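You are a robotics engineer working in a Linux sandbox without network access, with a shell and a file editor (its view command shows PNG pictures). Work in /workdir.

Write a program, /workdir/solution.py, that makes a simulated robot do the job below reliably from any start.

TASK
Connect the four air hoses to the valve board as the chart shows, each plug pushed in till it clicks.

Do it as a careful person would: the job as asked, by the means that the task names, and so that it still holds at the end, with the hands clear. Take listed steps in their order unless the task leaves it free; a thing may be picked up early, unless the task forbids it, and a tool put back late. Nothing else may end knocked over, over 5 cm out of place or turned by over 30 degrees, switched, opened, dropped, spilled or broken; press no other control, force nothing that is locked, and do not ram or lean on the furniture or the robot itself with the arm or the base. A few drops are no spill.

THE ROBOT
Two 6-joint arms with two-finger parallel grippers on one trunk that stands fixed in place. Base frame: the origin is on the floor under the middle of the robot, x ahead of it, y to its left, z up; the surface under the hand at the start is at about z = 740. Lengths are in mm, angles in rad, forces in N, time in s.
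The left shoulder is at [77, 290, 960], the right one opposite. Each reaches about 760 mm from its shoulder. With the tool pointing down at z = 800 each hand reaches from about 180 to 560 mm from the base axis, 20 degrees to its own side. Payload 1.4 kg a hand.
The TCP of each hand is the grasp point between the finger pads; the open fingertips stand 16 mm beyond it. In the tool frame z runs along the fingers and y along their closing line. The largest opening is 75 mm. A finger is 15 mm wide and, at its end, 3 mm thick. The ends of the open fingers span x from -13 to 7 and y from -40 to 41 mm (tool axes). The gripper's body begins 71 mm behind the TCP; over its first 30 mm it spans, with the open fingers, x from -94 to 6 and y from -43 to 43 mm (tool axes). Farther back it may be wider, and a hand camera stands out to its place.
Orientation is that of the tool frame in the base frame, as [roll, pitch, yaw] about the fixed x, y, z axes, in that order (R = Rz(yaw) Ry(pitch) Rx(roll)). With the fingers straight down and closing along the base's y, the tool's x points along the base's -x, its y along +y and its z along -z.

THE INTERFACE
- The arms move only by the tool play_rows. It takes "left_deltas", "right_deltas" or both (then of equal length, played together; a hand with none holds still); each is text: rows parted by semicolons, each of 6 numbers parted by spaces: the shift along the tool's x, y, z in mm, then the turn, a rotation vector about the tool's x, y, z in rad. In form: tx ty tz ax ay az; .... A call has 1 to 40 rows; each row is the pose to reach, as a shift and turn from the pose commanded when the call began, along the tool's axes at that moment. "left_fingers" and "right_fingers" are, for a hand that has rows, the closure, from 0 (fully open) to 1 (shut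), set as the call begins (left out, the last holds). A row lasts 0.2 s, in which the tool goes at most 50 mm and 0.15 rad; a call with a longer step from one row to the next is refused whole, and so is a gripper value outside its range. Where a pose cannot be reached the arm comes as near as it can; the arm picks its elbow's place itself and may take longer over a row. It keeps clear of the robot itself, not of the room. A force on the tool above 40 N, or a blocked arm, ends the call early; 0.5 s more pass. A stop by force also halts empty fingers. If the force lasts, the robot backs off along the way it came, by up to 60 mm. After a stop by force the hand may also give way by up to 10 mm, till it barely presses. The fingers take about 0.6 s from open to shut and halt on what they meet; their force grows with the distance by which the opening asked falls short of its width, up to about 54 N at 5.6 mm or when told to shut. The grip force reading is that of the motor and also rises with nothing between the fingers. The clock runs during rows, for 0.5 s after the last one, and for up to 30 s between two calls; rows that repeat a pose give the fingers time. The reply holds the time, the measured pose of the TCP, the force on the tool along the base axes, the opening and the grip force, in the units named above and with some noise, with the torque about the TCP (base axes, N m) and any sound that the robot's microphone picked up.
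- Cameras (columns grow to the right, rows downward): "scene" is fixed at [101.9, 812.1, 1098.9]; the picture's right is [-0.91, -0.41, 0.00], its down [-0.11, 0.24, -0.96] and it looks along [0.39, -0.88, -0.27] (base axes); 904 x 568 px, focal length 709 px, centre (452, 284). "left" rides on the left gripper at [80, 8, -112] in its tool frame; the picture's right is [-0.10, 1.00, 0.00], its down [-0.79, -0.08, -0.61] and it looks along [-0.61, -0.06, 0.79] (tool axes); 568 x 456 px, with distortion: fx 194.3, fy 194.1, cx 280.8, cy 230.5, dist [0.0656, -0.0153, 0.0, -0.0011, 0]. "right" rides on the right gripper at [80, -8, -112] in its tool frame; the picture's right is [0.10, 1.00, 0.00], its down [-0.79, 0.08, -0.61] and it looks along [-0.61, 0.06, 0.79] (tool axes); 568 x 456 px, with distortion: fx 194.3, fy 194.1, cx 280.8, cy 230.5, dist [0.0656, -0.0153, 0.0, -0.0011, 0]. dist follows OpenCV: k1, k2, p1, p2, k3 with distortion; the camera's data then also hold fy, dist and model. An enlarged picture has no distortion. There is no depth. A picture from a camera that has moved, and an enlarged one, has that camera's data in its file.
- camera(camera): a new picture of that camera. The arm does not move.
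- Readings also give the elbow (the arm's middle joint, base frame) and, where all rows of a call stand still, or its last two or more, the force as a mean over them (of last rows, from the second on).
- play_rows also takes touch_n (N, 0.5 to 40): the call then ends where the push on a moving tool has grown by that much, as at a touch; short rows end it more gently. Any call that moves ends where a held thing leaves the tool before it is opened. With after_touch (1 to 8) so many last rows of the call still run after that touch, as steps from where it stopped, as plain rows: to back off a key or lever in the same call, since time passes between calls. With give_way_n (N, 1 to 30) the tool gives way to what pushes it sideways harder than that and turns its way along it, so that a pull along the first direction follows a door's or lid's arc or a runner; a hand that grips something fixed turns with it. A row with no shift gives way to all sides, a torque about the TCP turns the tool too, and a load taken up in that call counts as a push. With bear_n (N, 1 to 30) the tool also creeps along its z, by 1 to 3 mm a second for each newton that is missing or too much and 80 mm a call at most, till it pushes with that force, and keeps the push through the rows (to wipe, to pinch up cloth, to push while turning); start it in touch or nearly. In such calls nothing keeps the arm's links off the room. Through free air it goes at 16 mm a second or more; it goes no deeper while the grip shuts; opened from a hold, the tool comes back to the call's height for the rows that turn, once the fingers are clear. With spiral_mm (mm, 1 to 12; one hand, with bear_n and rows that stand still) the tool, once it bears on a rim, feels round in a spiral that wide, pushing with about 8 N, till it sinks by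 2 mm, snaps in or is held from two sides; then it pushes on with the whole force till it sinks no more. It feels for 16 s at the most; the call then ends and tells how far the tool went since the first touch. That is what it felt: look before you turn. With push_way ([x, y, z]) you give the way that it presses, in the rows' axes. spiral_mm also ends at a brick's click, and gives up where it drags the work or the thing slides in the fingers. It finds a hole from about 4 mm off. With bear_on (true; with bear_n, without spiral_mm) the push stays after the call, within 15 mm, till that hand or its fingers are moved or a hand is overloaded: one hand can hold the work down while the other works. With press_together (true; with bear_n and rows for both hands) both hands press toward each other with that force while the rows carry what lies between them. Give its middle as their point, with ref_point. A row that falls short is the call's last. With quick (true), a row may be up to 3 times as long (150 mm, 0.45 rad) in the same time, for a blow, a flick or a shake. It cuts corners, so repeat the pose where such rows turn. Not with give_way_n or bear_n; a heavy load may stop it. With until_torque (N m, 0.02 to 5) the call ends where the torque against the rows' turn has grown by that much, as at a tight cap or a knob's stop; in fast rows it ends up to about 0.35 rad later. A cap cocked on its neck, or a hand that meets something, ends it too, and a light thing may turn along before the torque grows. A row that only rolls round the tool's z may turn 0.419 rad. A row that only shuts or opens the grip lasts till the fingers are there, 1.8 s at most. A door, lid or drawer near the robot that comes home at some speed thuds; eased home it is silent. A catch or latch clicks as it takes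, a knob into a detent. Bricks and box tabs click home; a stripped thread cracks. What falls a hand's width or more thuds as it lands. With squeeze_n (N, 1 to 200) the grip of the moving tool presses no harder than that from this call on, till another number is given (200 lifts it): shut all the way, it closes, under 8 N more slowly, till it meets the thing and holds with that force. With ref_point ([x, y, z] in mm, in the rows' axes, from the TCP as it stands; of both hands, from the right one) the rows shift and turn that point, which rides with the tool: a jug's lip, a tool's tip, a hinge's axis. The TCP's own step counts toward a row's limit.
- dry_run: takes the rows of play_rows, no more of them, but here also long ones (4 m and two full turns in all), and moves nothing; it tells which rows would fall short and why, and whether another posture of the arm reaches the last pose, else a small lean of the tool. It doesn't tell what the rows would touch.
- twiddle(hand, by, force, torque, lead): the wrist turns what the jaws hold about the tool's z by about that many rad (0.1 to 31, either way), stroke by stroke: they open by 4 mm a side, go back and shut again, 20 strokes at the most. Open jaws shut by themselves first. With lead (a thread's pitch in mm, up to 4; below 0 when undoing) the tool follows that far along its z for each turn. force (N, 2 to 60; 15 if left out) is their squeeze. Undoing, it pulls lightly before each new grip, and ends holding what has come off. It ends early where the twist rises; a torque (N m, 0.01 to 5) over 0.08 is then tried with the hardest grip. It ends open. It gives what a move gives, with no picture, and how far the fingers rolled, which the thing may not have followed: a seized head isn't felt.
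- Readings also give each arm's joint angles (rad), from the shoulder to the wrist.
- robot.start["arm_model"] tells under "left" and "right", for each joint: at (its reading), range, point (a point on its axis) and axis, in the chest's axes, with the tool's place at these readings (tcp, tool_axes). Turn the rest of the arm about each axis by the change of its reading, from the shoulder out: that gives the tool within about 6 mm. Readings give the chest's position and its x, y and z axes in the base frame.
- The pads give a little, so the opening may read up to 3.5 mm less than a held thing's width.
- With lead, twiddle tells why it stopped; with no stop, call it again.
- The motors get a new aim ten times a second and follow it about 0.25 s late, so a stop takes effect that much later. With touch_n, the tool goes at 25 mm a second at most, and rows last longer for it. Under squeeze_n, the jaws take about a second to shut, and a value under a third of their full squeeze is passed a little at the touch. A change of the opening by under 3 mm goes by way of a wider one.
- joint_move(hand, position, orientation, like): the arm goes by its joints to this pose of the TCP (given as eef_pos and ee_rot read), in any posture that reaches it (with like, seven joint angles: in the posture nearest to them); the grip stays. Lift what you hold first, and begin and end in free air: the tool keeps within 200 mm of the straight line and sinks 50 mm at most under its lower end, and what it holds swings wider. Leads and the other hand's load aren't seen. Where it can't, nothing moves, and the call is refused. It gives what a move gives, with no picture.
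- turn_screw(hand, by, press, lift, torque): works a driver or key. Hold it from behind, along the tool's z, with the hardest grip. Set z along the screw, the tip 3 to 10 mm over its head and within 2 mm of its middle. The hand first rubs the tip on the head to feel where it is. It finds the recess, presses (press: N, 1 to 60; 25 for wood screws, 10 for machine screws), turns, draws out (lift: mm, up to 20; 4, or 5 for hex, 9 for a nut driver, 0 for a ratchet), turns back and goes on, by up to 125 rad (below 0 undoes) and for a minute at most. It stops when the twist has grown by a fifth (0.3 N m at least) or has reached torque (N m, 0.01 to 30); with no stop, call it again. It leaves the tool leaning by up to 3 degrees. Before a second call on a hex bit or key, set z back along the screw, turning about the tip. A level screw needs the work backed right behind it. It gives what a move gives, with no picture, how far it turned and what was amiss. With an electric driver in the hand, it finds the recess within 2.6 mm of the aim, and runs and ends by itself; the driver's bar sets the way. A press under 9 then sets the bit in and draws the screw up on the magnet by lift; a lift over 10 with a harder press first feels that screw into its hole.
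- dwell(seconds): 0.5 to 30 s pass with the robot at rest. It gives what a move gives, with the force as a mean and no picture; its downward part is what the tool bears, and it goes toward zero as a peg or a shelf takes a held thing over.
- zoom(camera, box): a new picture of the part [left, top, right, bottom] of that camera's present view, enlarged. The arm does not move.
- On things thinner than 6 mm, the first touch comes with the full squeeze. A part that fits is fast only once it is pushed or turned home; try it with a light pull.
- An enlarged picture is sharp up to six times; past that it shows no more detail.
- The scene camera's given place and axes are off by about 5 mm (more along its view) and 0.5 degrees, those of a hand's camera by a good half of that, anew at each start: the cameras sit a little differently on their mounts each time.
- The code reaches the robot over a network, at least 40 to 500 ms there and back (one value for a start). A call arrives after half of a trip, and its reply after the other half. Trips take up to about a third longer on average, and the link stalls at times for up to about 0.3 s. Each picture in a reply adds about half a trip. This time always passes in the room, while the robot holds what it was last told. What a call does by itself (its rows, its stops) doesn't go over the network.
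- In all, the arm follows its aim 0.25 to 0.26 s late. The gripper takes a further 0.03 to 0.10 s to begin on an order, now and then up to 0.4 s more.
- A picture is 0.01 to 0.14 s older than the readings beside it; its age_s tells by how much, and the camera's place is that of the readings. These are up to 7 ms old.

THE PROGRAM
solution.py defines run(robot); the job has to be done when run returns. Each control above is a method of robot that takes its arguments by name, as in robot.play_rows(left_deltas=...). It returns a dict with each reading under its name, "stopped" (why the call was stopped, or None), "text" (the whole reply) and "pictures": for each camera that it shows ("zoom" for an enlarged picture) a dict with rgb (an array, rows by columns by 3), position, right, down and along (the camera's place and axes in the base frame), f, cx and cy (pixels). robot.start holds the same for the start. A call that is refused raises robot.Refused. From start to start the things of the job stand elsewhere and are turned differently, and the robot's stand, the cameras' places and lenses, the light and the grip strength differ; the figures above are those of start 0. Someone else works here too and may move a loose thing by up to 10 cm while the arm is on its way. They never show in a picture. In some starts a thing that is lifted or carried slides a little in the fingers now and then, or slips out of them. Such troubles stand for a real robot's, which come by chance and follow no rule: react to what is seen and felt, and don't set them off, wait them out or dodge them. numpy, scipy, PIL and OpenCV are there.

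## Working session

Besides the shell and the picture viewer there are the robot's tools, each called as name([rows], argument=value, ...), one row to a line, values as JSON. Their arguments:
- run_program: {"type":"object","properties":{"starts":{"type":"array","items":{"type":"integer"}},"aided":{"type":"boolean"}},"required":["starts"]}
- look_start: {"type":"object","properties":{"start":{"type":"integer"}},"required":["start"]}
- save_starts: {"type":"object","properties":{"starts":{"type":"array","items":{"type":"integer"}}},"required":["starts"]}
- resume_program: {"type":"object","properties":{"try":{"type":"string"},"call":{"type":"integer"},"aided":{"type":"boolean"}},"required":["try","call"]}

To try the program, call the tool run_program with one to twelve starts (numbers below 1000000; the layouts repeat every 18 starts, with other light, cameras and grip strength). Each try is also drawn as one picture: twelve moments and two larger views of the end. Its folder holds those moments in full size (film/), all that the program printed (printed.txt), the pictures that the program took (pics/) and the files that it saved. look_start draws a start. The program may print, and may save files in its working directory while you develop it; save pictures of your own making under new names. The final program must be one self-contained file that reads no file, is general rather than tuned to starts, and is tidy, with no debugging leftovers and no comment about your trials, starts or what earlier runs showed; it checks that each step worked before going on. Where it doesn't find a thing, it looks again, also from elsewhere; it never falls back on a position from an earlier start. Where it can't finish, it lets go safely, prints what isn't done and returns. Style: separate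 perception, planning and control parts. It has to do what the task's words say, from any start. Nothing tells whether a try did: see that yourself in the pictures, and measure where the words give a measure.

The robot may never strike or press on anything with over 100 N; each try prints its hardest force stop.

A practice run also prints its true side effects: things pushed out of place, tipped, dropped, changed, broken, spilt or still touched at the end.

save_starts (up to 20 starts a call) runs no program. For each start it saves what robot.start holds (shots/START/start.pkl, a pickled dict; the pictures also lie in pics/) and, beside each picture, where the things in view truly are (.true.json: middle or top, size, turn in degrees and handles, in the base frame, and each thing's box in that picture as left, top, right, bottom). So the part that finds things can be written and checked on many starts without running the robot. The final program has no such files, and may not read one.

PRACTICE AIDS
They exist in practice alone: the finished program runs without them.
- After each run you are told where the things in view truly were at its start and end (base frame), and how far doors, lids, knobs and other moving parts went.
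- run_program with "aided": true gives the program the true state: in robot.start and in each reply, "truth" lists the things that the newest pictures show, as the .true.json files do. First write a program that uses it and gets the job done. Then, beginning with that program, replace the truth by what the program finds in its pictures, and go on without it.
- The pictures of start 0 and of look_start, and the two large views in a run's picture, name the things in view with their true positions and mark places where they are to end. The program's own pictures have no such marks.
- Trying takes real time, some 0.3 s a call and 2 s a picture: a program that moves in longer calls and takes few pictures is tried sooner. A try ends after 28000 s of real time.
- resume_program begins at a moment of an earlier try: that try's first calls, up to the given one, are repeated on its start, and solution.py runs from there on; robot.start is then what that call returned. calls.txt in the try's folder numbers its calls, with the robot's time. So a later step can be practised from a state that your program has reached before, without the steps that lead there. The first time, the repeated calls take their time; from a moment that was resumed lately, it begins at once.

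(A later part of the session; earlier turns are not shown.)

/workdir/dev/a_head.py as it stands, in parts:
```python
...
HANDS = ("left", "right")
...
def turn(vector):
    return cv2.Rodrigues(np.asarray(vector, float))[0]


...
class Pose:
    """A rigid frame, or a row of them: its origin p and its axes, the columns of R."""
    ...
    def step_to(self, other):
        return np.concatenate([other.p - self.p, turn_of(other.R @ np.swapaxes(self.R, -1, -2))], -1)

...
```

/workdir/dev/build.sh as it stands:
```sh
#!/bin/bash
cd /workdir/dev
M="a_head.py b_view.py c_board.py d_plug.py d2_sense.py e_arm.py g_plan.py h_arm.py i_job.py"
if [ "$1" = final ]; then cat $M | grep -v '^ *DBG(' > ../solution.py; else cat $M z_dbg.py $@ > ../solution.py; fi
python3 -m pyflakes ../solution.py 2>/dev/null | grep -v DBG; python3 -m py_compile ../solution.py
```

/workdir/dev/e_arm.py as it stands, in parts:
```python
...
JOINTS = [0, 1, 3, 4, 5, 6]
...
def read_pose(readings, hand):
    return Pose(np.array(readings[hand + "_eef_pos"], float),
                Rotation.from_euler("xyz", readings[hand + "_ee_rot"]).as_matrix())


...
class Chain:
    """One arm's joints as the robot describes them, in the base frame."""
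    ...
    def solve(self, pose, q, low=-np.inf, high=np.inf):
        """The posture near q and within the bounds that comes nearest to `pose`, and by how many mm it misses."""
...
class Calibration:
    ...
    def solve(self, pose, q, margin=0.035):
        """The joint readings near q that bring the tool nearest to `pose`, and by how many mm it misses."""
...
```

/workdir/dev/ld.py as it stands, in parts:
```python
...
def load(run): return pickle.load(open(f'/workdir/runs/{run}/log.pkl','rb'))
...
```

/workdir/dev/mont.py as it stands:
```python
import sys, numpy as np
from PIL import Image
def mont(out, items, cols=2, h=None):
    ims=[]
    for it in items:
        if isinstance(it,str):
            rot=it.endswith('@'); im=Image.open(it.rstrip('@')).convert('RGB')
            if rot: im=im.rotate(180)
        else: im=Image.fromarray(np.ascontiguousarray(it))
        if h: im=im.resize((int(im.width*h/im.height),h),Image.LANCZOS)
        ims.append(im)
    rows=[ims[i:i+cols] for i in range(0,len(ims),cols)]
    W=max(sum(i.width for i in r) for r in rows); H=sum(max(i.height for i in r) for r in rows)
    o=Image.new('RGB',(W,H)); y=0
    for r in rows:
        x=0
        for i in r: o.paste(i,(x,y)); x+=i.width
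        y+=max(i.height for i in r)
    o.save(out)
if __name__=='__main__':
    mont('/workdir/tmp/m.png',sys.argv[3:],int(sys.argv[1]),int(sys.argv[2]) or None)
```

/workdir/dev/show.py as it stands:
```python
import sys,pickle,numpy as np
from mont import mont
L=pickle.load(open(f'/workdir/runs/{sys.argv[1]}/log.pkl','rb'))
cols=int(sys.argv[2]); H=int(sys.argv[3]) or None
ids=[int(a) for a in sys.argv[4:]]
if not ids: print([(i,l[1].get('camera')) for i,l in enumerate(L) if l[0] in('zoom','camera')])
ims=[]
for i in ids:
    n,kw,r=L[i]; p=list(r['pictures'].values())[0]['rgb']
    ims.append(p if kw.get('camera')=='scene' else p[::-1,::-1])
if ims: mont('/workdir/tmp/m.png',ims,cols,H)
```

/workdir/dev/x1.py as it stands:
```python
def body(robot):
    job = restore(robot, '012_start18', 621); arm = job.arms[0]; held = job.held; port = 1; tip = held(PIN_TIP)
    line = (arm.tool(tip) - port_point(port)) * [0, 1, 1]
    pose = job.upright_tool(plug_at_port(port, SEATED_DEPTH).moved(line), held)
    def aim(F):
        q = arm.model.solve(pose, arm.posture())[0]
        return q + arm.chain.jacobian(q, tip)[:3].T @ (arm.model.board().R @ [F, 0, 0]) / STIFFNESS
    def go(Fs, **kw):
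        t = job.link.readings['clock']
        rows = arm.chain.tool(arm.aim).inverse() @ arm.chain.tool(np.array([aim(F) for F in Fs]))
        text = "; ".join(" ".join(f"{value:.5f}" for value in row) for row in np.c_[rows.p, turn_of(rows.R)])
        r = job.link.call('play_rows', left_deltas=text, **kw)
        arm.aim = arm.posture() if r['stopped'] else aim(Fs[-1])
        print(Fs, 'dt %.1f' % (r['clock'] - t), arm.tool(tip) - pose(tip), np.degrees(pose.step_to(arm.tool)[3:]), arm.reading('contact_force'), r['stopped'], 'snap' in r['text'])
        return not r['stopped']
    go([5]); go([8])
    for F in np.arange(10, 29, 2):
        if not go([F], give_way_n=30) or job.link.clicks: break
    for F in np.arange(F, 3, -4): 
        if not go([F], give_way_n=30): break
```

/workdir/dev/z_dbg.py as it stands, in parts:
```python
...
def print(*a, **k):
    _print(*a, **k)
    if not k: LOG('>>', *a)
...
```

```bash
cd /workdir/dev; cat > /workdir/tmp/a.py <<'E'
exec(open('/workdir/dev/ld.py').read())
np.set_printoptions(precision=3,suppress=True,linewidth=220)
L=load('012_start18')
st=L[0][2]
ch={h:Chain(st,h) for h in HANDS}
print(ch['left'].limits.T)
dbg=open('/workdir/runs/012_start18/dbg.txt').read().splitlines()
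push={int(l.split()[0]):float(l.split()[2]) for l in dbg if ' push ' in l}
aim={h:None for h in HANDS}
last=st; out=[]
for i,(n,kw,r) in enumerate(L):
    if n=='joint_move':
        aim[kw['hand']]=Pose(np.array(kw['position']),Rotation.from_euler('xyz',kw['orientation']).as_matrix())
    if n=='play_rows':
        h=[x for x in kw if 'deltas' in x][0].split('_')[0]
        rows=np.array([[float(v) for v in row.split()] for row in kw[h+'_deltas'].split(';')])
        if aim[h] is not None: aim[h]=aim[h]@Pose(rows[-1,:3],turn(rows[-1,3:]))
        if i in push:
            b=read_pose(last,h); a=read_pose(r,h)
            e=b.step_to(aim[h])
            q0=ch[h].solve(b,np.array(last[h+'_joint angles'])[JOINTS])[0]; qa=ch[h].solve(aim[h],q0)[0]; q1=ch[h].solve(a,q0)[0]
            out.append((i,h[0],push[i],bool(r['stopped']),e,qa-q0,qa,q1-q0))
        if r['stopped']: aim[h]=read_pose(r,h)
    if 'left_eef_pos' in r: last=r
for k,o in enumerate(out):
    if o[3] or (k+1<len(out) and out[k+1][3]) or o[2]>=20: print(o[0],o[1],o[2],'STOP' if o[3] else 'ok  ',o[4][:3].round(),o[5],o[6][:5].round(2),'' if o[3] else (o[7]*1000).round(1))
E
python3 /workdir/tmp/a.py
```

```text
[[-2.583 -1.536  0.035 -1.536  0.035 -2.059]
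 [ 3.019  2.059  3.054  1.536  3.107  2.059]]
121 r 15.0 ok   [90.  9. 71.] [-0.044 -0.02  -0.076 -0.275  0.114 -0.014] [ 0.55  0.58  1.78 -0.09  2.01] [-1.2 -0.   0.3 -5.   2.2 -1.5]
122 r 17.5 STOP [101.   9.  85.] [-0.05  -0.024 -0.087 -0.32   0.133 -0.013] [ 0.54  0.57  1.77 -0.14  2.03] 
141 r 15.0 ok   [88. 10. 71.] [-0.041 -0.018 -0.084 -0.26   0.117 -0.012] [ 0.55  0.58  1.78 -0.09  2.01] [-1.3 -1.1  0.7 -3.9  0.9  0.2]
142 r 17.5 STOP [100.   9.  85.] [-0.047 -0.021 -0.095 -0.306  0.137 -0.012] [ 0.54  0.57  1.77 -0.14  2.03] 
158 r 12.5 ok   [75.  9. 57.] [-0.034 -0.013 -0.07  -0.222  0.1   -0.014] [ 0.56  0.57  1.81 -0.06  2.  ] [-0.   0.8 -1.2 -1.9  2.4  1. ]
159 r 15.0 STOP [88.  9. 71.] [-0.041 -0.018 -0.079 -0.269  0.119 -0.016] [ 0.55  0.57  1.8  -0.11  2.02] 
208 r 12.5 ok   [77. 11. 64.] [-0.025 -0.016 -0.077 -0.231  0.07  -0.014] [ 0.43  0.45  2.05 -0.28  1.92] [ -1.9   3.2   0.2 -13.1   0.7  -3.2]
209 r 15.0 STOP [88. 12. 79.] [-0.028 -0.024 -0.089 -0.27   0.084 -0.011] [ 0.43  0.45  2.04 -0.33  1.94] 
222 r 12.5 ok   [79. 11. 64.] [-0.027 -0.014 -0.081 -0.232  0.066 -0.012] [ 0.43  0.45  2.04 -0.26  1.92] [-2.3  1.4 -1.  -6.8  0.6 -1. ]
223 r 15.0 STOP [90. 12. 79.] [-0.03  -0.021 -0.092 -0.277  0.081 -0.01 ] [ 0.42  0.45  2.03 -0.31  1.93] 
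246 r 15.0 ok   [93. 12. 78.] [-0.038 -0.012 -0.092 -0.297  0.075 -0.011] [ 0.43  0.45  2.05 -0.35  1.95] [-0.8  0.2 -0.8 -1.6  0.3 -1.2]
247 r 17.5 STOP [105.  12.  94.] [-0.042 -0.017 -0.103 -0.347  0.09  -0.01 ] [ 0.43  0.45  2.04 -0.4   1.96] 
355 l 20.0 ok   [103.  13.  77.] [-0.087 -0.013 -0.078 -0.271  0.216 -0.01 ] [0.78 0.89 1.2  0.21 2.28] [-2.8  1.4 -1.3 -3.9  2.4 -0.2]
356 l 22.5 ok   [113.  17.  89.] [-0.097 -0.017 -0.083 -0.304  0.242 -0.01 ] [0.77 0.89 1.19 0.17 2.31] [-5.4  3.5 -3.5 -8.4  2.6 -2.3]
396 r 17.5 ok   [105.  -7.  62.] [-0.079 -0.025 -0.044 -0.292  0.197 -0.012] [0.73 1.03 0.93 0.49 2.12] [-4.5  1.9 -0.9 -9.5  1.6 -5. ]
397 r 20.0 STOP [116. -10.  74.] [-0.086 -0.031 -0.05  -0.325  0.226 -0.007] [0.72 1.02 0.92 0.45 2.15] 
415 r 12.5 ok   [75. -3. 44.] [-0.062 -0.027 -0.019 -0.215  0.116 -0.025] [0.75 0.98 1.06 0.46 2.05] [-1.2 -1.7  2.3 -2.7  0.7 -1.8]
416 r 15.0 STOP [89. -5. 54.] [-0.072 -0.029 -0.028 -0.254  0.144 -0.024] [0.74 0.98 1.05 0.42 2.08] 
571 l 12.5 ok   [ 75. -11.  63.] [-0.03  -0.017 -0.062 -0.254  0.056 -0.004] [ 0.44  0.44  2.03 -0.26  1.94] [-2.1  1.6 -3.5  0.7 -0.2 -1.2]
572 l 15.0 STOP [ 86. -12.  78.] [-0.033 -0.023 -0.07  -0.305  0.071 -0.003] [ 0.43  0.44  2.02 -0.31  1.95] 
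623 l 10.0 ok   [ 65. -10.  49.] [-0.025 -0.004 -0.068 -0.193  0.051 -0.01 ] [ 0.44  0.45  2.04 -0.21  1.92] [ -4.8   2.8  -1.4 -11.7  -2.8  -6. ]
624 l 12.5 STOP [ 75. -11.  64.] [-0.025 -0.011 -0.078 -0.232  0.068 -0.004] [ 0.44  0.44  2.03 -0.26  1.94] 
639 l 10.0 ok   [ 65. -10.  49.] [-0.028 -0.007 -0.06  -0.205  0.044 -0.009] [ 0.44  0.45  2.05 -0.22  1.93] [ -5.4   1.2  -0.5 -10.7  -4.7  -1.7]
640 l 12.5 STOP [ 75. -11.  63.] [-0.027 -0.012 -0.071 -0.245  0.063 -0.007] [ 0.44  0.44  2.04 -0.27  1.94] 
755 r 12.5 ok   [79. 10. 63.] [-0.024 -0.022 -0.056 -0.268  0.073 -0.009] [ 0.41  0.48  1.99 -0.22  1.9 ] [-0.6  0.6 -3.8  2.7  1.5  0.3]
756 r 15.0 STOP [91. 11. 77.] [-0.028 -0.028 -0.063 -0.324  0.086 -0.009] [ 0.41  0.48  1.98 -0.27  1.91] 
881 r 12.5 ok   [80. 11. 63.] [-0.028 -0.015 -0.08  -0.235  0.065 -0.008] [ 0.41  0.48  1.99 -0.21  1.89] [-0.8  2.8 -3.2 -3.   2.5  1.1]
882 r 15.0 STOP [92. 11. 79.] [-0.032 -0.023 -0.088 -0.286  0.077 -0.009] [ 0.41  0.47  1.98 -0.26  1.91] 
907 r 12.5 ok   [80. 10. 63.] [-0.03  -0.016 -0.081 -0.233  0.061 -0.012] [ 0.42  0.48  2.   -0.22  1.9 ] [-1.1  1.2 -2.7 -1.5  1.  -0.8]
908 r 15.0 STOP [92. 11. 78.] [-0.033 -0.021 -0.09  -0.284  0.075 -0.011] [ 0.41  0.47  1.98 -0.27  1.92] 
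946 r 12.5 ok   [79. 10. 63.] [-0.026 -0.015 -0.077 -0.24   0.069 -0.011] [ 0.42  0.47  2.01 -0.24  1.9 ] [-0.8  0.5 -1.4 -1.8  1.6  0.3]
947 r 15.0 STOP [92. 11. 79.] [-0.03  -0.02  -0.087 -0.291  0.083 -0.011] [ 0.41  0.47  2.   -0.29  1.92] 
993 l 15.0 ok   [82. -0. 60.] [-0.057 -0.012 -0.058 -0.237  0.158 -0.02 ] [0.73 0.76 1.46 0.13 2.16] [-1.9  0.1 -1.2 -1.8  3.1 -0.5]
994 l 17.5 STOP [93.  2. 71.] [-0.065 -0.016 -0.065 -0.277  0.182 -0.02 ] [0.72 0.75 1.45 0.08 2.19] 
1037 l 15.0 ok   [81. -0. 60.] [-0.06  -0.013 -0.059 -0.233  0.149 -0.006] [0.74 0.76 1.46 0.12 2.17] [-2.8  0.7 -0.3 -4.4  1.9 -1.6]
1038 l 17.5 STOP [92.  1. 71.] [-0.067 -0.017 -0.066 -0.27   0.174 -0.004] [0.73 0.75 1.45 0.08 2.2 ] 
1057 l 15.0 ok   [79.  0. 60.] [-0.06  -0.016 -0.053 -0.234  0.147 -0.004] [0.74 0.75 1.48 0.1  2.18] [-1.4 -1.5  3.2 -4.6  3.1  0.6]
1058 l 17.5 STOP [91.  2. 71.] [-0.069 -0.018 -0.064 -0.27   0.17  -0.005] [0.73 0.75 1.47 0.06 2.21] 
1285 l 15.0 ok   [81. -0. 60.] [-0.058 -0.008 -0.07  -0.221  0.152 -0.009] [0.73 0.77 1.44 0.14 2.17] [-1.9 -0.5  1.4 -3.7  1.7 -0.4]
1286 l 17.5 STOP [92.  2. 72.] [-0.067 -0.011 -0.079 -0.258  0.177 -0.008] [0.72 0.76 1.43 0.1  2.2 ] 
1306 l 15.0 ok   [81. -0. 60.] [-0.059 -0.011 -0.064 -0.228  0.151 -0.011] [0.73 0.77 1.45 0.13 2.17] [-2.3 -0.1 -0.2 -2.8  1.3 -2.5]
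1307 l 17.5 STOP [92.  2. 72.] [-0.067 -0.014 -0.071 -0.267  0.176 -0.009] [0.72 0.76 1.44 0.09 2.19] 
1331 l 15.0 ok   [81. -0. 60.] [-0.059 -0.011 -0.061 -0.231  0.149 -0.01 ] [0.73 0.76 1.45 0.13 2.17] [-1.3 -0.8  2.2 -5.1  2.3 -3.5]
1332 l 17.5 STOP [92.  2. 72.] [-0.068 -0.014 -0.071 -0.267  0.173 -0.006] [0.72 0.76 1.44 0.09 2.19] 
1396 l 12.5 ok   [70. -5. 53.] [-0.044 -0.009 -0.061 -0.204  0.111 -0.011] [0.67 0.65 1.68 0.02 2.1 ] [-3.  -1.   3.5 -8.2  1.4 -2.4]
1397 l 15.0 STOP [81. -6. 65.] [-0.05  -0.012 -0.073 -0.239  0.134 -0.008] [ 0.66  0.64  1.67 -0.02  2.13] 
1423 l 15.0 ok   [81. -6. 65.] [-0.049 -0.014 -0.07  -0.243  0.137 -0.007] [ 0.66  0.64  1.67 -0.03  2.12] [-2.7 -0.6  1.2 -4.3  2.  -2.1]
1424 l 17.5 STOP [92. -5. 78.] [-0.055 -0.017 -0.08  -0.283  0.159 -0.005] [ 0.66  0.64  1.66 -0.07  2.14] 
1439 l 12.5 ok   [69. -6. 53.] [-0.043 -0.009 -0.06  -0.204  0.113 -0.01 ] [0.67 0.64 1.69 0.01 2.1 ] [-2.1  0.9 -1.5 -2.9  2.3 -1.6]
1440 l 15.0 STOP [80. -5. 65.] [-0.049 -0.014 -0.067 -0.245  0.135 -0.008] [ 0.66  0.64  1.68 -0.03  2.12] 
1795 l 10.0 ok   [70. -9. 51.] [-0.021 -0.005 -0.071 -0.208  0.021 -0.012] [ 0.31  0.41  2.09 -0.22  1.82] [ -7.7   2.5  -6.2  -0.8 -11.6  -1.5]
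1796 l 12.5 STOP [ 82. -10.  66.] [-0.017 -0.012 -0.077 -0.262  0.043 -0.01 ] [ 0.3   0.41  2.07 -0.28  1.83] 
1813 l 10.0 ok   [67. -9. 52.] [-0.02  -0.013 -0.059 -0.213  0.022 -0.008] [ 0.31  0.41  2.1  -0.25  1.82] [-0.6 -0.9  0.5 -2.6  0.4 -1.1]
1814 l 12.5 STOP [ 81. -10.  67.] [-0.022 -0.017 -0.071 -0.265  0.031 -0.006] [ 0.31  0.4   2.09 -0.3   1.83] 
1842 l 10.0 ok   [71. -9. 51.] [-0.019 -0.004 -0.073 -0.211  0.029 -0.009] [ 0.31  0.41  2.09 -0.22  1.81] [ -4.1   3.7  -0.7 -16.2  -1.6  -2.5]
1843 l 12.5 STOP [ 82. -10.  66.] [-0.018 -0.012 -0.084 -0.25   0.041 -0.006] [ 0.3   0.41  2.07 -0.27  1.82] 
```

```bash
cd /workdir/dev; python3 - <<'E'
s=open('x1.py').read()
i=s.index('    go([5]); go([8])')
s=s[:i]+'''    go([5]); go([8])
    go([12, 13, 14, 14, 14, 14, 14, 14]); go([4]); go([8])
    go([12, 16, 16, 16, 16, 16, 16]); go([4]); go([8])
    go([12, 16, 12, 8, 4]); go([4]); go([8])
    go([13, 18, 13, 8, 4]); go([4]); go([8])
    go([13, 18, 23, 28, 28, 23, 18, 13, 8, 4]); go([4])
'''
open('x1.py','w').write(s)
E
./build.sh z_res.py x1.py
```

```text
(no output)
```

resume_program(try="012_start18", call=621, aided=true)

```text
start 18: the program ran to its end; ended at 1117 s after 17 calls; force stops 0; side effects: ah blue hose a is still touched; picture: runs/015_start18/film.png
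truly, at the start (base frame, mm): blue air hose middle [399.0, -84.0, 743.0]; blue hose plug middle [392.0, 97.0, 747.0], turned 84.0 degrees; blue hose plug middle [406.0, -264.0, 747.0], turned 81.0 degrees; red air hose middle [318.0, -56.0, 743.0]; red hose plug middle [302.0, 124.0, 747.0], turned 97.0 degrees; red hose plug middle [335.0, -235.0, 747.0], turned 78.0 degrees; yellow air hose middle [353.0, 144.0, 743.0]; yellow hose plug middle [356.0, 325.0, 747.0], turned 79.0 degrees; yellow hose plug middle [350.0, -36.0, 747.0], turned 78.0 degrees; green air hose middle [425.0, 19.0, 743.0]; green hose plug middle [439.0, 199.0, 747.0], turned 71.0 degrees; green hose plug middle [410.0, -161.0, 747.0], turned 83.0 degrees; blue handle middle [311.0, -345.0, 757.0], turned 84.0 degrees; yellow handle middle [347.0, -345.0, 757.0], turned 84.0 degrees; black handle middle [383.0, -345.0, 757.0], turned 84.0 degrees; handle board middle [383.0, -345.0, 745.0], turned -90.0 degrees
truly, at the end (base frame, mm): blue air hose middle [386.0, 71.0, 769.0]; blue hose plug middle [467.0, 144.0, 786.0], turned -90.0 degrees; blue hose plug middle [465.0, 74.0, 786.0], turned 101.0 degrees; red air hose middle [318.0, -56.0, 743.0]; red hose plug middle [302.0, 124.0, 747.0], turned 95.0 degrees; red hose plug middle [335.0, -235.0, 747.0], turned 76.0 degrees; yellow air hose middle [353.0, 145.0, 743.0]; yellow hose plug middle [356.0, 325.0, 747.0], turned 60.0 degrees; yellow hose plug middle [349.0, -35.0, 747.0], turned 53.0 degrees; green air hose middle [359.0, -46.0, 759.0]; green hose plug middle [466.0, -75.0, 786.0], turned -95.0 degrees; green hose plug middle [359.0, -159.0, 747.0], turned -156.0 degrees; blue handle middle [311.0, -345.0, 757.0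], turned 84.0 degrees; yellow handle middle [347.0, -345.0, 757.0], turned 84.0 degrees; black handle middle [383.0, -345.0, 757.0], turned 84.0 degrees; handle board middle [383.0, -345.0, 745.0], turned -90.0 degrees
[5] dt 1.5 [-6.5  0.7 -0.4] [-0.1  0.1  0.2] [-7.8, 0.7, -1.7] None False
[8] dt 1.0 [-4.5  1.2  0.3] [-0.1 -0.2  0.1] [-9.8, -0.3, -1.4] None False
[12, 13, 14, 14, 14, 14, 14, 14] dt 2.9 [-2.9 -0.9 -0.9] [-0.5 -0.4  0.1] [-0.7, -1.8, 0.6] stopped in row 8 (left hand): the arm was blocked; the commanded pose is now the measured one False
[4] dt 1.1 [-2.5  0.4 -0.3] [-0.4 -0.5  0.2] [-7.7, 0.9, -1.5] None False
[8] dt 1.2 [-1.1  1.   0.4] [-0.3 -0.6  0.3] [-10.5, 0.6, -4.0] None False
[12, 16, 16, 16, 16, 16, 16] dt 2.8 [-2.1 -0.6 -0.8] [-0.5 -0.3  0.1] [-1.2, -0.8, 1.6] stopped in row 7 (left hand): the arm was blocked; the commanded pose is now the measured one False
[4] dt 1.2 [-1.7  0.1 -0.2] [-0.3 -0.4  0.1] [-4.8, -1.1, -1.5] None False
[8] dt 1.0 [-0.6  1.1  0.4] [-0.3 -0.6  0.3] [-7.2, -0.7, -2.7] None False
[12, 16, 12, 8, 4] dt 1.9 [-1.5  0.2 -0.5] [-0.3 -0.4  0.1] [-6.5, -2.0, 0.6] None False
[4] dt 1.1 [-1.5  0.2 -0.5] [-0.3 -0.4  0.1] [-6.1, -0.8, 0.7] None False
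[8] dt 1.0 [-0.3  1.1  0.4] [-0.3 -0.6  0.2] [-9.1, -0.6, -2.1] None False
[13, 18, 13, 8, 4] dt 1.9 [-1.6  0.1 -0.1] [-0.3 -0.4  0.1] [-5.1, -0.8, -0.3] None False
[4] dt 1.0 [-1.8  0.1 -0.1] [-0.4 -0.3  0.1] [-4.9, -1.6, -0.1] None False
[8] dt 1.1 [-0.6  1.   0.4] [-0.2 -0.6  0.2] [-6.9, 0.7, -1.4] None False
[13, 18, 23, 28, 28, 23, 18, 13, 8, 4] dt 2.8 [ 3.1 -0.1 -0. ] [-0.7 -1.2  0.2] [-5.6, -1.5, 0.2] None True
[4] dt 1.1 [ 2.8  0.  -0.1] [-0.7 -1.1  0.2] [-4.4, -0.2, -2.5] None False
```

```bash
cd /workdir/dev; cat > /workdir/tmp/a.py <<'E'
exec(open('/workdir/dev/ld.py').read())
L=load('012_start18')
print(L[64][2].keys()); print(L[64][2]['truth']); print(L[65][2].get('truth'))
E
python3 /workdir/tmp/a.py; python3 show.py 012_start18 3 400 64 71 125 298 442 456
```

```text
dict_keys(['stopped', 'text', '5.00 times; it has an f, cx and cy of its own', 'truth', 'pictures'])
[{'name': 'blue air hose', 'centre': [398.0, -84.0, 743.0], 'corners': [[405.0, -238.0, 747.0], [405.0, -238.0, 747.0], [393.0, 71.0, 747.0], [393.0, 71.0, 747.0]], 'top_z': 747.0}, {'name': 'blue hose plug', 'centre': [392.0, 97.0, 747.0], 'size': [15.0, 17.0, 43.0], 'yaw': 97.0, 'tilt': 90, 'foot_top_z': [740.0, 755.0]}, {'name': 'blue hose plug', 'centre': [406.0, -264.0, 747.0], 'size': [15.0, 17.0, 43.0], 'yaw': 93.0, 'tilt': 90, 'foot_top_z': [740.0, 755.0]}, {'name': 'red air hose', 'centre': [318.0, -56.0, 743.0], 'corners': [[332.0, -210.0, 747.0], [332.0, -210.0, 747.0], [304.0, 99.0, 747.0], [304.0, 99.0, 747.0]], 'top_z': 747.0}, {'name': 'red hose plug', 'centre': [302.0, 124.0, 747.0], 'size': [15.0, 17.0, 43.0], 'yaw': 104.0, 'tilt': 90, 'foot_top_z': [740.0, 755.0]}, {'name': 'red hose plug', 'centre': [335.0, -235.0, 747.0], 'size': [15.0, 17.0, 43.0], 'yaw': 97.0, 'tilt': 90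, 'foot_top_z': [740.0, 755.0]}, {'name': 'yellow air hose', 'centre': [353.0, 144.0, 743.0], 'corners': [[350.0, -11.0, 747.0], [356.0, 299.0, 747.0], [356.0, 299.0, 747.0], [350.0, -11.0, 747.0]], 'top_z': 747.0}, {'name': 'yellow hose plug', 'centre': [356.0, 325.0, 747.0], 'size': [15.0, 17.0, 43.0], 'yaw': 79.0, 'tilt': 90, 'foot_top_z': [740.0, 755.0]}, {'name': 'yellow hose plug', 'centre': [350.0, -36.0, 747.0], 'size': [15.0, 17.0, 43.0], 'yaw': 78.0, 'tilt': 90, 'foot_top_z': [740.0, 755.0]}, {'name': 'green air hose', 'centre': [346.0, -137.0, 760.0], 'corners': [[310.0, -171.0, 750.0], [414.0, -219.0, 749.0], [416.0, -75.0, 785.0], [310.0, -100.0, 761.0]], 'top_z': 785.0}, {'name': 'green hose plug', 'centre': [442.0, -74.0, 785.0], 'size': [15.0, 17.0, 43.0], 'yaw': 93.0, 'tilt': 90, 'foot_top_z': [776.0, 794.0]}, {'name': 'green hose plug', 'centre': [436.0, -231.0, 748.0], 'size': [15.0, 17.0, 43.0], 'yaw': -29.0, 'tilt': 87, 'foot_top_z': [739.0, 756.0]}, {'name': 'red handle', 'centre': [419.0, -345.0, 757.0], 'size': [18.0, 18.0, 66.0], 'yaw': 84.0, 'tilt': 90, 'foot_top_z': [748.0, 766.0]}, {'name': 'green handle', 'centre': [455.0, -345.0, 757.0], 'size': [18.0, 18.0, 66.0], 'yaw': 84.0, 'tilt': 90, 'foot_top_z': [748.0, 766.0]}, {'name': 'black handle', 'centre': [383.0, -345.0, 757.0], 'size': [18.0, 18.0, 66.0], 'yaw': 84.0, 'tilt': 90, 'foot_top_z': [748.0, 766.0]}, {'name': 'handle board', 'centre': [383.0, -345.0, 745.0], 'size': [84.0, 180.0, 11.0], 'yaw': -90.0, 'tilt': 0, 'foot_top_z': [740.0, 751.0]}]
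[{'name': 'blue air hose', 'centre': [398.0, -84.0, 743.0], 'corners': [[405.0, -238.0, 747.0], [405.0, -238.0, 747.0], [393.0, 71.0, 747.0], [393.0, 71.0, 747.0]], 'top_z': 747.0}, {'name': 'blue hose plug', 'centre': [392.0, 97.0, 747.0], 'size': [15.0, 17.0, 43.0], 'yaw': 97.0, 'tilt': 90, 'foot_top_z': [740.0, 755.0]}, {'name': 'blue hose plug', 'centre': [406.0, -264.0, 747.0], 'size': [15.0, 17.0, 43.0], 'yaw': 93.0, 'tilt': 90, 'foot_top_z': [740.0, 755.0]}, {'name': 'red air hose', 'centre': [318.0, -56.0, 743.0], 'corners': [[332.0, -210.0, 747.0], [332.0, -210.0, 747.0], [304.0, 99.0, 747.0], [304.0, 99.0, 747.0]], 'top_z': 747.0}, {'name': 'red hose plug', 'centre': [302.0, 124.0, 747.0], 'size': [15.0, 17.0, 43.0], 'yaw': 104.0, 'tilt': 90, 'foot_top_z': [740.0, 755.0]}, {'name': 'red hose plug', 'centre': [335.0, -235.0, 747.0], 'size': [15.0, 17.0, 43.0], 'yaw': 97.0, 'tilt': 90, 'foot_top_z': [740.0, 755.0]}, {'name': 'yellow air hose', 'centre': [353.0, 144.0, 743.0], 'corners': [[350.0, -11.0, 747.0], [356.0, 299.0, 747.0], [356.0, 299.0, 747.0], [350.0, -11.0, 747.0]], 'top_z': 747.0}, {'name': 'yellow hose plug', 'centre': [356.0, 325.0, 747.0], 'size': [15.0, 17.0, 43.0], 'yaw': 79.0, 'tilt': 90, 'foot_top_z': [740.0, 755.0]}, {'name': 'yellow hose plug', 'centre': [350.0, -36.0, 747.0], 'size': [15.0, 17.0, 43.0], 'yaw': 78.0, 'tilt': 90, 'foot_top_z': [740.0, 755.0]}, {'name': 'green air hose', 'centre': [349.0, -137.0, 761.0], 'corners': [[414.0, -219.0, 749.0], [423.0, -75.0, 787.0], [315.0, -100.0, 763.0], [311.0, -170.0, 750.0]], 'top_z': 787.0}, {'name': 'green hose plug', 'centre': [448.0, -75.0, 786.0], 'size': [15.0, 17.0, 43.0], 'yaw': 102.0, 'tilt': 88, 'foot_top_z': [777.0, 796.0]}, {'name': 'green hose plug', 'centre': [436.0, -231.0, 748.0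], 'size': [15.0, 17.0, 43.0], 'yaw': -28.0, 'tilt': 87, 'foot_top_z': [739.0, 756.0]}, {'name': 'red handle', 'centre': [419.0, -345.0, 757.0], 'size': [18.0, 18.0, 66.0], 'yaw': 84.0, 'tilt': 90, 'foot_top_z': [748.0, 766.0]}, {'name': 'green handle', 'centre': [455.0, -345.0, 757.0], 'size': [18.0, 18.0, 66.0], 'yaw': 84.0, 'tilt': 90, 'foot_top_z': [748.0, 766.0]}, {'name': 'black handle', 'centre': [383.0, -345.0, 757.0], 'size': [18.0, 18.0, 66.0], 'yaw': 84.0, 'tilt': 90, 'foot_top_z': [748.0, 766.0]}, {'name': 'handle board', 'centre': [383.0, -345.0, 745.0], 'size': [84.0, 180.0, 11.0], 'yaw': -90.0, 'tilt': 0, 'foot_top_z': [740.0, 751.0]}]
```

View /workdir/tmp/m.png

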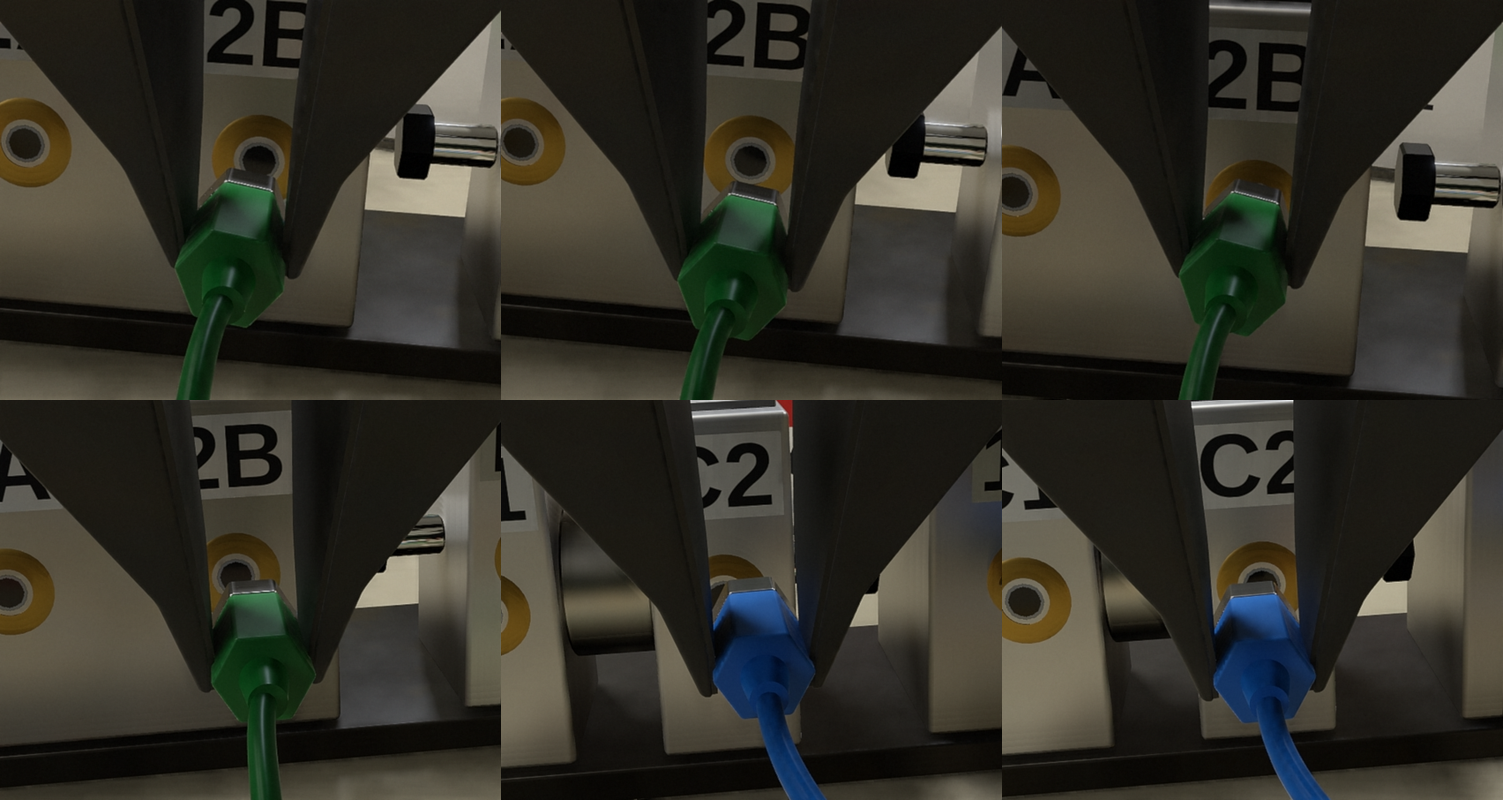

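```bash
cd /workdir/dev; cat > tr.py <<'E'
"""dbg.txt with the true place of the plug nearest to the working hand"""
import sys,pickle,numpy as np
run=sys.argv[1]; lo,hi=(int(a) for a in sys.argv[2:4]) if len(sys.argv)>3 else (0,10**9)
L=pickle.load(open(f'/workdir/runs/{run}/log.pkl','rb')); hand='left'; last=L[0][2]
for l in open(f'/workdir/runs/{run}/dbg.txt').read().splitlines():
    w=l.split(); i=int(w[0])
    if w[1]=='STEP': hand=w[2]
    if not lo<=i<=hi: continue
    r=L[i][2]; t=''
    if w[1] in('tip','push','held','down','shut','pick','depth') and 'truth' in r:
        p=np.array([x[2] for x in L[:i+1] if hand+'_eef_pos' in x[2]][-1][hand+'_eef_pos'])
        ps=[o for o in r['truth'] if 'plug' in o['name']]
        if ps: o=min(ps,key=lambda o:np.linalg.norm(o['centre']-p)); t=f"   TRUE {o['centre']} t{o['tilt']}"
    print(l[:200]+t)
E
python3 tr.py 012_start18 60 535 | grep -v "push\|mouth"| cut -c1-150 | awk '/tip/{n++; if(n%5==1||n%5==0)print; next}{print}'
```

```text
60   shut [2.3 1.4 1.1] [ 0.4 -0.2  0.1] F [-6.4, -6.4, 2.7] gap 15.2 53.9   TRUE [441.0, 201.0, 747.0] t90
64   held [ 1.9  0.6 13.7] change [3.6 0.6 0.2] [ 0.4 -2.1  0.4] q 0.67   TRUE [442.0, -74.0, 785.0] t90
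65     tip [-3.1  0.1 -0.2] F [-4.3, -2.7, 1.5]   TRUE [448.0, -75.0, 786.0] t88
69     tip [ 4.1 -0.9 -0.7] F [-6.4, -1.4, -0.6]   TRUE [454.0, -76.0, 785.0] t88
71   held [ 1.9  0.6 13.8] change [ 0.  0. -0.] [ 0.2  0.  -0.4] q 0.65   TRUE [439.0, -77.0, 784.0] t88
72     tip [-3.2  0.3 -0. ] F [-4.4, -2.3, 0.1]   TRUE [448.0, -73.0, 787.0] t88
76     tip [ 4.5 -0.7 -1. ] F [-4.9, 0.6, 0.9]   TRUE [454.0, -73.0, 785.0] t87
78   held [ 1.9  0.7 13.7] change [-0.1  0.   0. ] [-0.9  0.  -0.1] q 0.67   TRUE [440.0, -75.0, 785.0] t87
81     tip [-3.1  0.4  0.2] F [2.7, 3.7, -1.2]   TRUE [447.0, -72.0, 788.0] t88
85     tip [ 4.1 -0.  -1.3] F [-3.5, 0.1, -0.7]   TRUE [454.0, -73.0, 786.0] t87
87   held [ 1.7  0.7 14. ] change [ 0.3  0.  -0.1] [ 1.9 -0.1 -0.2] q 0.72   TRUE [439.0, -74.0, 786.0] t88
95     tip [-4.6  0.4 -0.5] F [3.0, 1.0, -1.0]   TRUE [447.0, -75.0, 784.0] t88
99     tip [ 4.5  0.  -1.3] F [-7.4, -2.3, -0.7]   TRUE [454.0, -73.0, 783.0] t87
101   held [ 1.8  0.7 13.9] change [-0.1 -0.  -0. ] [-0.3  0.1 -0.3] q 0.63   TRUE [440.0, -75.0, 783.0] t87
103     tip [-3.8  0.1  0.2] F [0.0, 2.1, -2.8]   TRUE [446.0, -71.0, 786.0] t88
107     tip [4.  0.9 0.6] F [-5.7, 0.4, 0.5]   TRUE [453.0, -70.0, 787.0] t88
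109   held [ 2.   0.7 13.7] change [-0.3  0.1  0.2] [-0.8 -0.   0.1] q 0.70   TRUE [438.0, -72.0, 786.0] t88
113     tip [-4.9 -0.1 -0.5] F [2.9, 3.0, -0.2]   TRUE [446.0, -75.0, 786.0] t88
117     tip [ 6.7 -1.2  1.4] F [-4.5, -0.5, -1.4]   TRUE [456.0, -75.0, 787.0] t88
122   TEXT stopped in row 1 (right hand): the arm was blocked; the commanded pose is now the measured one
125   held [ 1.3  0.8 14.7] change [ 1.1  0.  -0.5] [1.6 0.2 0.1] q 0.63   TRUE [451.0, -75.0, 789.0] t90
133     tip [-2.4 -0.7  0.8] F [1.2, 1.2, 1.1]   TRUE [449.0, -76.0, 787.0] t88
137     tip [ 7.3 -2.3  1.1] F [-4.1, -0.3, -1.5]   TRUE [456.0, -75.0, 787.0] t88
142   TEXT stopped in row 1 (right hand): the arm was blocked; the commanded pose is now the measured one
145   held [ 1.5  0.7 14.3] change [-0.4 -0.1  0.2] [ 1.   0.8 -0.5] q 0.72   TRUE [445.0, -75.0, 788.0] t89
151     tip [-3.5 -0.2  0.2] F [2.0, 2.3, -0.1]   TRUE [448.0, -75.0, 787.0] t88
155     tip [ 6.9 -2.9  1.1] F [-2.1, -0.4, -1.8]   TRUE [456.0, -75.0, 787.0] t88
159   TEXT stopped in row 1 (right hand): the arm was blocked; the commanded pose is now the measured one
160 >> Setback: the green plug doesn't click into 2B.
171 PLUGS r(-174,114,95;2.5) r(-142,-224,-84;1.2) y(-127,-26,-91;2.6) y(-121,313,90;0.7) g(-96,-74,1;2.5) g(-48,-227,-17;1.8) b(-85,86,91;2.5) b(-70,-
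171 STEP right green [ -48. -227.    7.] port L1 place None grip [35.  0.  0.] cost 1.9
176   pick [ -48.7 -228.9    9.3] [-1.1  4.9] h -18 q 0.89 grip [35.  0.  8.] cost 0.2   TRUE [437.0, -231.0, 748.0] t86
180   down [-1.1 -2.2 -2.2] [-0.2  0.4 -0.1] F [-1.3, 0.2, 7.5] gap 29.2 0.0   TRUE [437.0, -231.0, 748.0] t86
181   shut [ 1.4 -1.2 -2.1] [ 0.2 -0.3 -0. ] F [-1.0, 1.2, 3.8] gap 15.6 54.3   TRUE [440.0, -231.0, 748.0] t86
185   held [-1.9  0.5 11.5] change [ 5.3  0.5 -0.6] [-1.7  4.3 -0.4] q 0.67   TRUE [444.0, -145.0, 783.0] t85
193     tip [-3.4 -1.1 -0. ] F [3.0, 0.7, 0.8]   TRUE [450.0, -147.0, 785.0] t90
197     tip [ 2.7 -3.1 -1.4] F [-5.6, 0.2, -0.9]   TRUE [454.0, -146.0, 783.0] t89
199   held [-3.7  0.8 14.4] change [ 3.2  0.4 -1.1] [ 1.  -2.6  0.4] q 0.72   TRUE [442.0, -148.0, 784.0] t90
201     tip [-3.7  0.5 -0.6] F [-1.3, -1.3, 1.9]   TRUE [446.0, -144.0, 786.0] t87
205     tip [ 7.9 -2.4  1.3] F [-3.3, 0.7, -2.6]   TRUE [456.0, -144.0, 787.0] t87
209   TEXT stopped in row 1 (right hand): the arm was blocked; the commanded pose is now the measured one
212   held [-4.1  0.8 15.1] change [ 0.7  0.1 -0.3] [-0.2 -0.7 -0.2] q 0.74   TRUE [445.0, -143.0, 790.0] t88
215     tip [-3.2 -0.7  0.3] F [2.2, 1.5, 0.4]   TRUE [445.0, -143.0, 787.0] t87
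219     tip [ 8.  -2.4  1.9] F [-4.2, 0.0, -1.9]   TRUE [455.0, -144.0, 787.0] t87
223   TEXT stopped in row 1 (right hand): the arm was blocked; the commanded pose is now the measured one
226   held [-2.2  0.6 12. ] change [-3.3 -0.3  1.4] [ 0.1  3.  -0. ] q 0.74   TRUE [440.0, -145.0, 786.0] t87
230     tip [-3.9  0.6  0.2] F [-2.1, -2.0, -0.3]   TRUE [449.0, -144.0, 786.0] t89
234     tip [ 3.2 -0.2 -0.6] F [-6.7, 1.1, -0.9]   TRUE [454.0, -142.0, 785.0] t89
236   held [-3.4  0.8 13.9] change [ 2.   0.2 -0.7] [ 0.5 -1.6  0.3] q 0.74   TRUE [440.0, -146.0, 786.0] t89
238     tip [-3.7 -0.5  0.4] F [-3.6, -1.7, 1.4]   TRUE [446.0, -143.0, 787.0] t88
242     tip [5.3 0.2 0.2] F [-5.5, 0.2, -0.8]   TRUE [454.0, -142.0, 786.0] t88
247   TEXT stopped in row 1 (right hand): the arm was blocked; the commanded pose is now the measured one
248 >> Setback: the green plug doesn't click into L1.
259 PLUGS r(-174,113,95;2.5) r(-142,-225,-86;1.7) y(-127,-26,-91;2.2) y(-121,307,87;0.4) g(-99,-58,7;3.1) g(-91,-151,6;1.8) b(-85,104,108;2.5) b(-71,-
259 STEP left blue [ -71. -228.    7.] port C2 place None grip [42.  0.  0.] cost 5.1
264   pick [ -72.3 -233.5    6. ] [-1.2 -1.3] h -94 q 0.93 grip [42.  0.  0.] cost 0.2   TRUE [404.0, -239.0, 747.0] t90
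272   down [ 4.1 -5.8  9.7] [-1.1 -0.6  0. ] F [-0.3, -0.9, 2.9] gap 26.6 0.2   TRUE [405.0, -240.0, 747.0] t90
273   shut [  4.5 -11.2  15.4] [-2.5 -0.6 -0.3] F [-0.4, 0.7, 2.8] gap 0.0 41.8   TRUE [415.0, -243.0, 747.0] t90
273 >> Setback: the fingers missed the blue plug.
276   TEXT left hand out of reach, approached as far as the arm can: row 1 (row 1: the arm is stretched; short by 16.0 mm and 0.017 rad)
284 PLUGS r(-173,113,95;2.5) r(-141,-224,-86;1.7) y(-126,-26,-90;2.1) y(-121,308,87;0.5) g(-98,-58,7;1.9) g(-91,-151,7;1.6) b(-84,104,106;2.5) b(-60,-
284 STEP left green [-98. -58.   7.] port 2B place None grip [ 35. -16.   0.] cost 5.1
289   pick [-96.8 -58.3   6.8] [-0.7 -0.4] h 6 q 0.89 grip [35.  0.  0.] cost 0.0   TRUE [389.0, -57.0, 747.0] t90
293   down [-1.2 -0.3  1.4] [-0.2 -0.2 -0.1] F [-0.7, 0.2, 3.5] gap 26.4 0.1   TRUE [389.0, -57.0, 747.0] t90
294   shut [-1.  -0.1  1.3] [-0.  -0.4 -0.3] F [-0.6, 0.6, 5.3] gap 15.6 54.1   TRUE [389.0, -57.0, 748.0] t90
298   held [ 1.  -0.2 14. ] change [ 1.9 -0.2 -0.8] [ 0.9 -1.6 -0.5] q 0.74   TRUE [439.0, -77.0, 787.0] t89
306     tip [-4.7 -1.1 -0.5] F [-3.6, 4.4, -0.1]   TRUE [447.0, -73.0, 786.0] t88
310     tip [5.  0.2 3.4] F [-4.8, 1.8, 0.3]   TRUE [453.0, -76.0, 790.0] t88
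312   held [ 1.2 -0.2 13.6] change [-0.4 -0.   0.2] [0.3 0.5 0.1] q 0.72   TRUE [437.0, -71.0, 780.0] t87
315     tip [-3.   0.1  0. ] F [-3.6, 4.8, 0.7]   TRUE [448.0, -77.0, 789.0] t88
319     tip [4.5 0.6 1.1] F [-5.9, 1.8, 0.5]   TRUE [454.0, -78.0, 789.0] t88
321   held [ 1.3 -0.2 13.4] change [-0.2  0.   0.1] [0.6 0.1 0.3] q 0.74   TRUE [439.0, -72.0, 782.0] t88
325     tip [-3.1 -0.1  0.4] F [-4.4, 5.8, 0.5]   TRUE [448.0, -77.0, 790.0] t88
329     tip [4.4 0.3 1.7] F [-6.8, 1.6, 0.1]   TRUE [453.0, -78.0, 790.0] t88
331   held [ 1.  -0.2 14. ] change [ 0.6 -0.1 -0.3] [-0.2 -0.2 -0.4] q 0.72   TRUE [440.0, -73.0, 786.0] t88
335     tip [-4.3 -0.7  0.5] F [-1.5, 3.3, -0.9]   TRUE [447.0, -76.0, 786.0] t88
339     tip [ 4.9 -0.1  0.8] F [-4.5, -1.0, -0.1]   TRUE [453.0, -79.0, 787.0] t88
341   held [ 1.2 -0.2 13.7] change [-0.3  0.   0.2] [-0.1  0.4  0.2] q 0.74   TRUE [440.0, -74.0, 782.0] t87
345     tip [-4.6  0.1 -0.7] F [1.6, -3.2, 0.1]   TRUE [446.0, -75.0, 787.0] t88
349     tip [5.6 1.7 0.5] F [-4.5, -0.5, -1.3]   TRUE [455.0, -75.0, 788.0] t88
356   TEXT heard: snap
360 >> The green hose has clicked into 2B.
367 PLUGS r(-173,114,95;2.6) r(-141,-224,-86;1.7) y(-128,-25,-93;2.1) y(-121,309,89;0.4) g(-91,-151,6;1.7) b(-85,103,106;2.5) b(-60,-231,-91;1.7) cpu 
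367 STEP right blue [ -60. -231.    7.] port 1A place None grip [35.  0.  8.] cost 5.6
372   pick [ -57.8 -234.9    6.3] [-0.  -0.6] h -90 q 0.91 grip [28.  0.  0.] cost 0.2   TRUE [415.0, -243.0, 747.0] t90
374   down [1.4 1.4 0.8] [ 0.  -0.2  0.1] F [0.4, 1.2, 5.8] gap 26.6 0.1   TRUE [415.0, -243.0, 747.0] t90
375   shut [1.5 1.4 0.7] [ 0.2 -0.2  0.1] F [0.5, 1.8, 7.2] gap 15.6 53.7   TRUE [418.0, -243.0, 748.0] t90
379   held [ 0.9  0.6 11.3] change [0.8 0.6 0.5] [-0.2 -1.  -0.1] q 0.65   TRUE [442.0, 74.0, 786.0] t91
387     tip [-3.7 -1.7  0.5] F [1.5, 1.3, -0.7]   TRUE [449.0, 72.0, 786.0] t89
391     tip [ 7.  -0.9  1. ] F [-3.1, 2.0, -2.5]   TRUE [457.0, 75.0, 786.0] t89
397   TEXT stopped in row 1 (right hand): the arm was blocked (hand on something outside); the commanded pose is now the measured one
400   held [ 1.6 -0.2 10. ] change [-1.3 -0.8  0.8] [-3.2  2.2 -4.5] q 0.54   TRUE [465.0, 75.0, 785.0] t93
408     tip [ 9.  -2.4  1.1] F [4.4, -0.4, -9.2]   TRUE [465.0, 74.0, 785.0] t93
412     tip [13.3 -6.4  0.2] F [-3.5, 1.5, -0.6]   TRUE [465.0, 74.0, 785.0] t92
416   TEXT heard: snap | stopped in row 1 (right hand): the arm was blocked; the commanded pose is now the measured one
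420 >> The blue hose has clicked into 1A.
427 PLUGS r(-172,112,95;2.6) r(-141,-225,-85;1.7) y(-128,-25,-92;2.6) y(-121,313,91;0.7) g(-116,-155,-63;1.7) b(-82,201,81;1.5) cpu 35 real 705
427 STEP left blue [-82. 201.   7.] port C2 place None grip [35.  0.  0.] cost 4.3
432   pick [-80.5 201.5   6.5] [-0.6 -0. ] h 78 q 0.91 grip [35.  0.  0.] cost 0.0   TRUE [397.0, 212.0, 747.0] t90
437   down [ 2.9 -3.1  1.5] [-0.3 -0.2  0.1] F [-0.5, -0.7, 4.5] gap 26.8 0.0   TRUE [397.0, 212.0, 747.0] t90
438   shut [ 3.  -3.3  1.5] [-0.  -0.4 -0. ] F [-0.6, 0.7, 4.5] gap 15.6 54.5   TRUE [400.0, 212.0, 748.0] t90
442   held [-0.1 -0.  13.3] change [ 0.8 -0.   0.5] [-0.5 -0.3  0.2] q 0.76   TRUE [446.0, 139.0, 789.0] t91
450     tip [-3.  -2.4  1.2] F [1.1, -1.5, -1.1]   TRUE [451.0, 142.0, 787.0] t90
454     tip [ 1.8 -1.8 -1.2] F [-7.2, 0.4, 0.6]   TRUE [454.0, 141.0, 784.0] t89
456   held [-0.6 -0.1 14.2] change [ 0.9 -0.1 -0.4] [-0.3 -0.8 -0.4] q 0.74   TRUE [443.0, 147.0, 787.0] t90
464     tip [-5.2 -0.9 -0.5] F [0.3, -0.8, 0.3]   TRUE [448.0, 143.0, 787.0] t89
468     tip [ 2.4 -0.8 -2.5] F [-7.8, 1.1, -0.4]   TRUE [454.0, 140.0, 784.0] t88
470   held [-0.9 -0.1 14.6] change [ 0.5 -0.  -0.2] [-0.  -0.5  0. ] q 0.74   TRUE [444.0, 146.0, 785.0] t89
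478     tip [-2.1 -0.8  1. ] F [4.3, -2.0, -2.0]   TRUE [450.0, 142.0, 789.0] t89
482     tip [ 2.8 -1.3 -0.9] F [-7.8, 1.5, -0.8]   TRUE [454.0, 139.0, 787.0] t88
484   held [-0.7 -0.1 14.3] change [-0.4  0.   0.2] [-0.4  0.3 -0.1] q 0.74   TRUE [443.0, 145.0, 789.0] t89
486     tip [-3.3 -0.7  0.1] F [-1.5, -1.0, 1.5]   TRUE [450.0, 142.0, 786.0] t89
490     tip [ 2.3 -1.5 -1.2] F [-8.6, 1.9, -1.1]   TRUE [454.0, 139.0, 784.0] t88
492   held [-0.5 -0.1 14. ] change [-0.4  0.   0.2] [-0.   0.3  0. ] q 0.74   TRUE [443.0, 144.0, 784.0] t89
500     tip [-2.1 -1.4  1.4] F [2.3, -1.4, -0.7]   TRUE [451.0, 142.0, 788.0] t90
504     tip [ 2.3 -1.1 -1.9] F [-7.9, 1.3, -1.0]   TRUE [454.0, 141.0, 784.0] t88
506   held [-0.5 -0.1 13.9] change [-0.  0.  0.] [ 0.2  0.1 -0.1] q 0.74   TRUE [443.0, 144.0, 787.0] t90
509     tip [-3.1 -0.4  0.6] F [-0.9, -1.0, 3.0]   TRUE [451.0, 140.0, 788.0] t90
513     tip [ 2.1 -1.  -1.7] F [-9.1, 1.6, -1.1]   TRUE [454.0, 138.0, 785.0] t88
515   held [-0.7 -0.1 14.2] change [ 0.3 -0.  -0.1] [ 0.1 -0.3  0.1] q 0.74   TRUE [444.0, 140.0, 787.0] t90
523     tip [-1.8 -1.   2.1] F [3.1, -2.5, -0.8]   TRUE [451.0, 140.0, 791.0] t89
527     tip [ 2.4 -0.8 -1.2] F [-7.3, 1.1, -0.4]   TRUE [454.0, 140.0, 788.0] t88
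529   held [-0.6 -0.1 14. ] change [-0.2  0.   0.1] [-0.1  0.1 -0.1] q 0.74   TRUE [445.0, 144.0, 792.0] t89
530     tip [-2.4  0.2 -0.5] F [-3.5, 2.1, 1.0]   TRUE [451.0, 141.0, 783.0] t89
534     tip [ 2.2 -0.2 -2.2] F [-7.6, 2.6, -0.1]   TRUE [454.0, 140.0, 781.0] t88
534 >> Setback: the blue plug doesn't go into C2.
```

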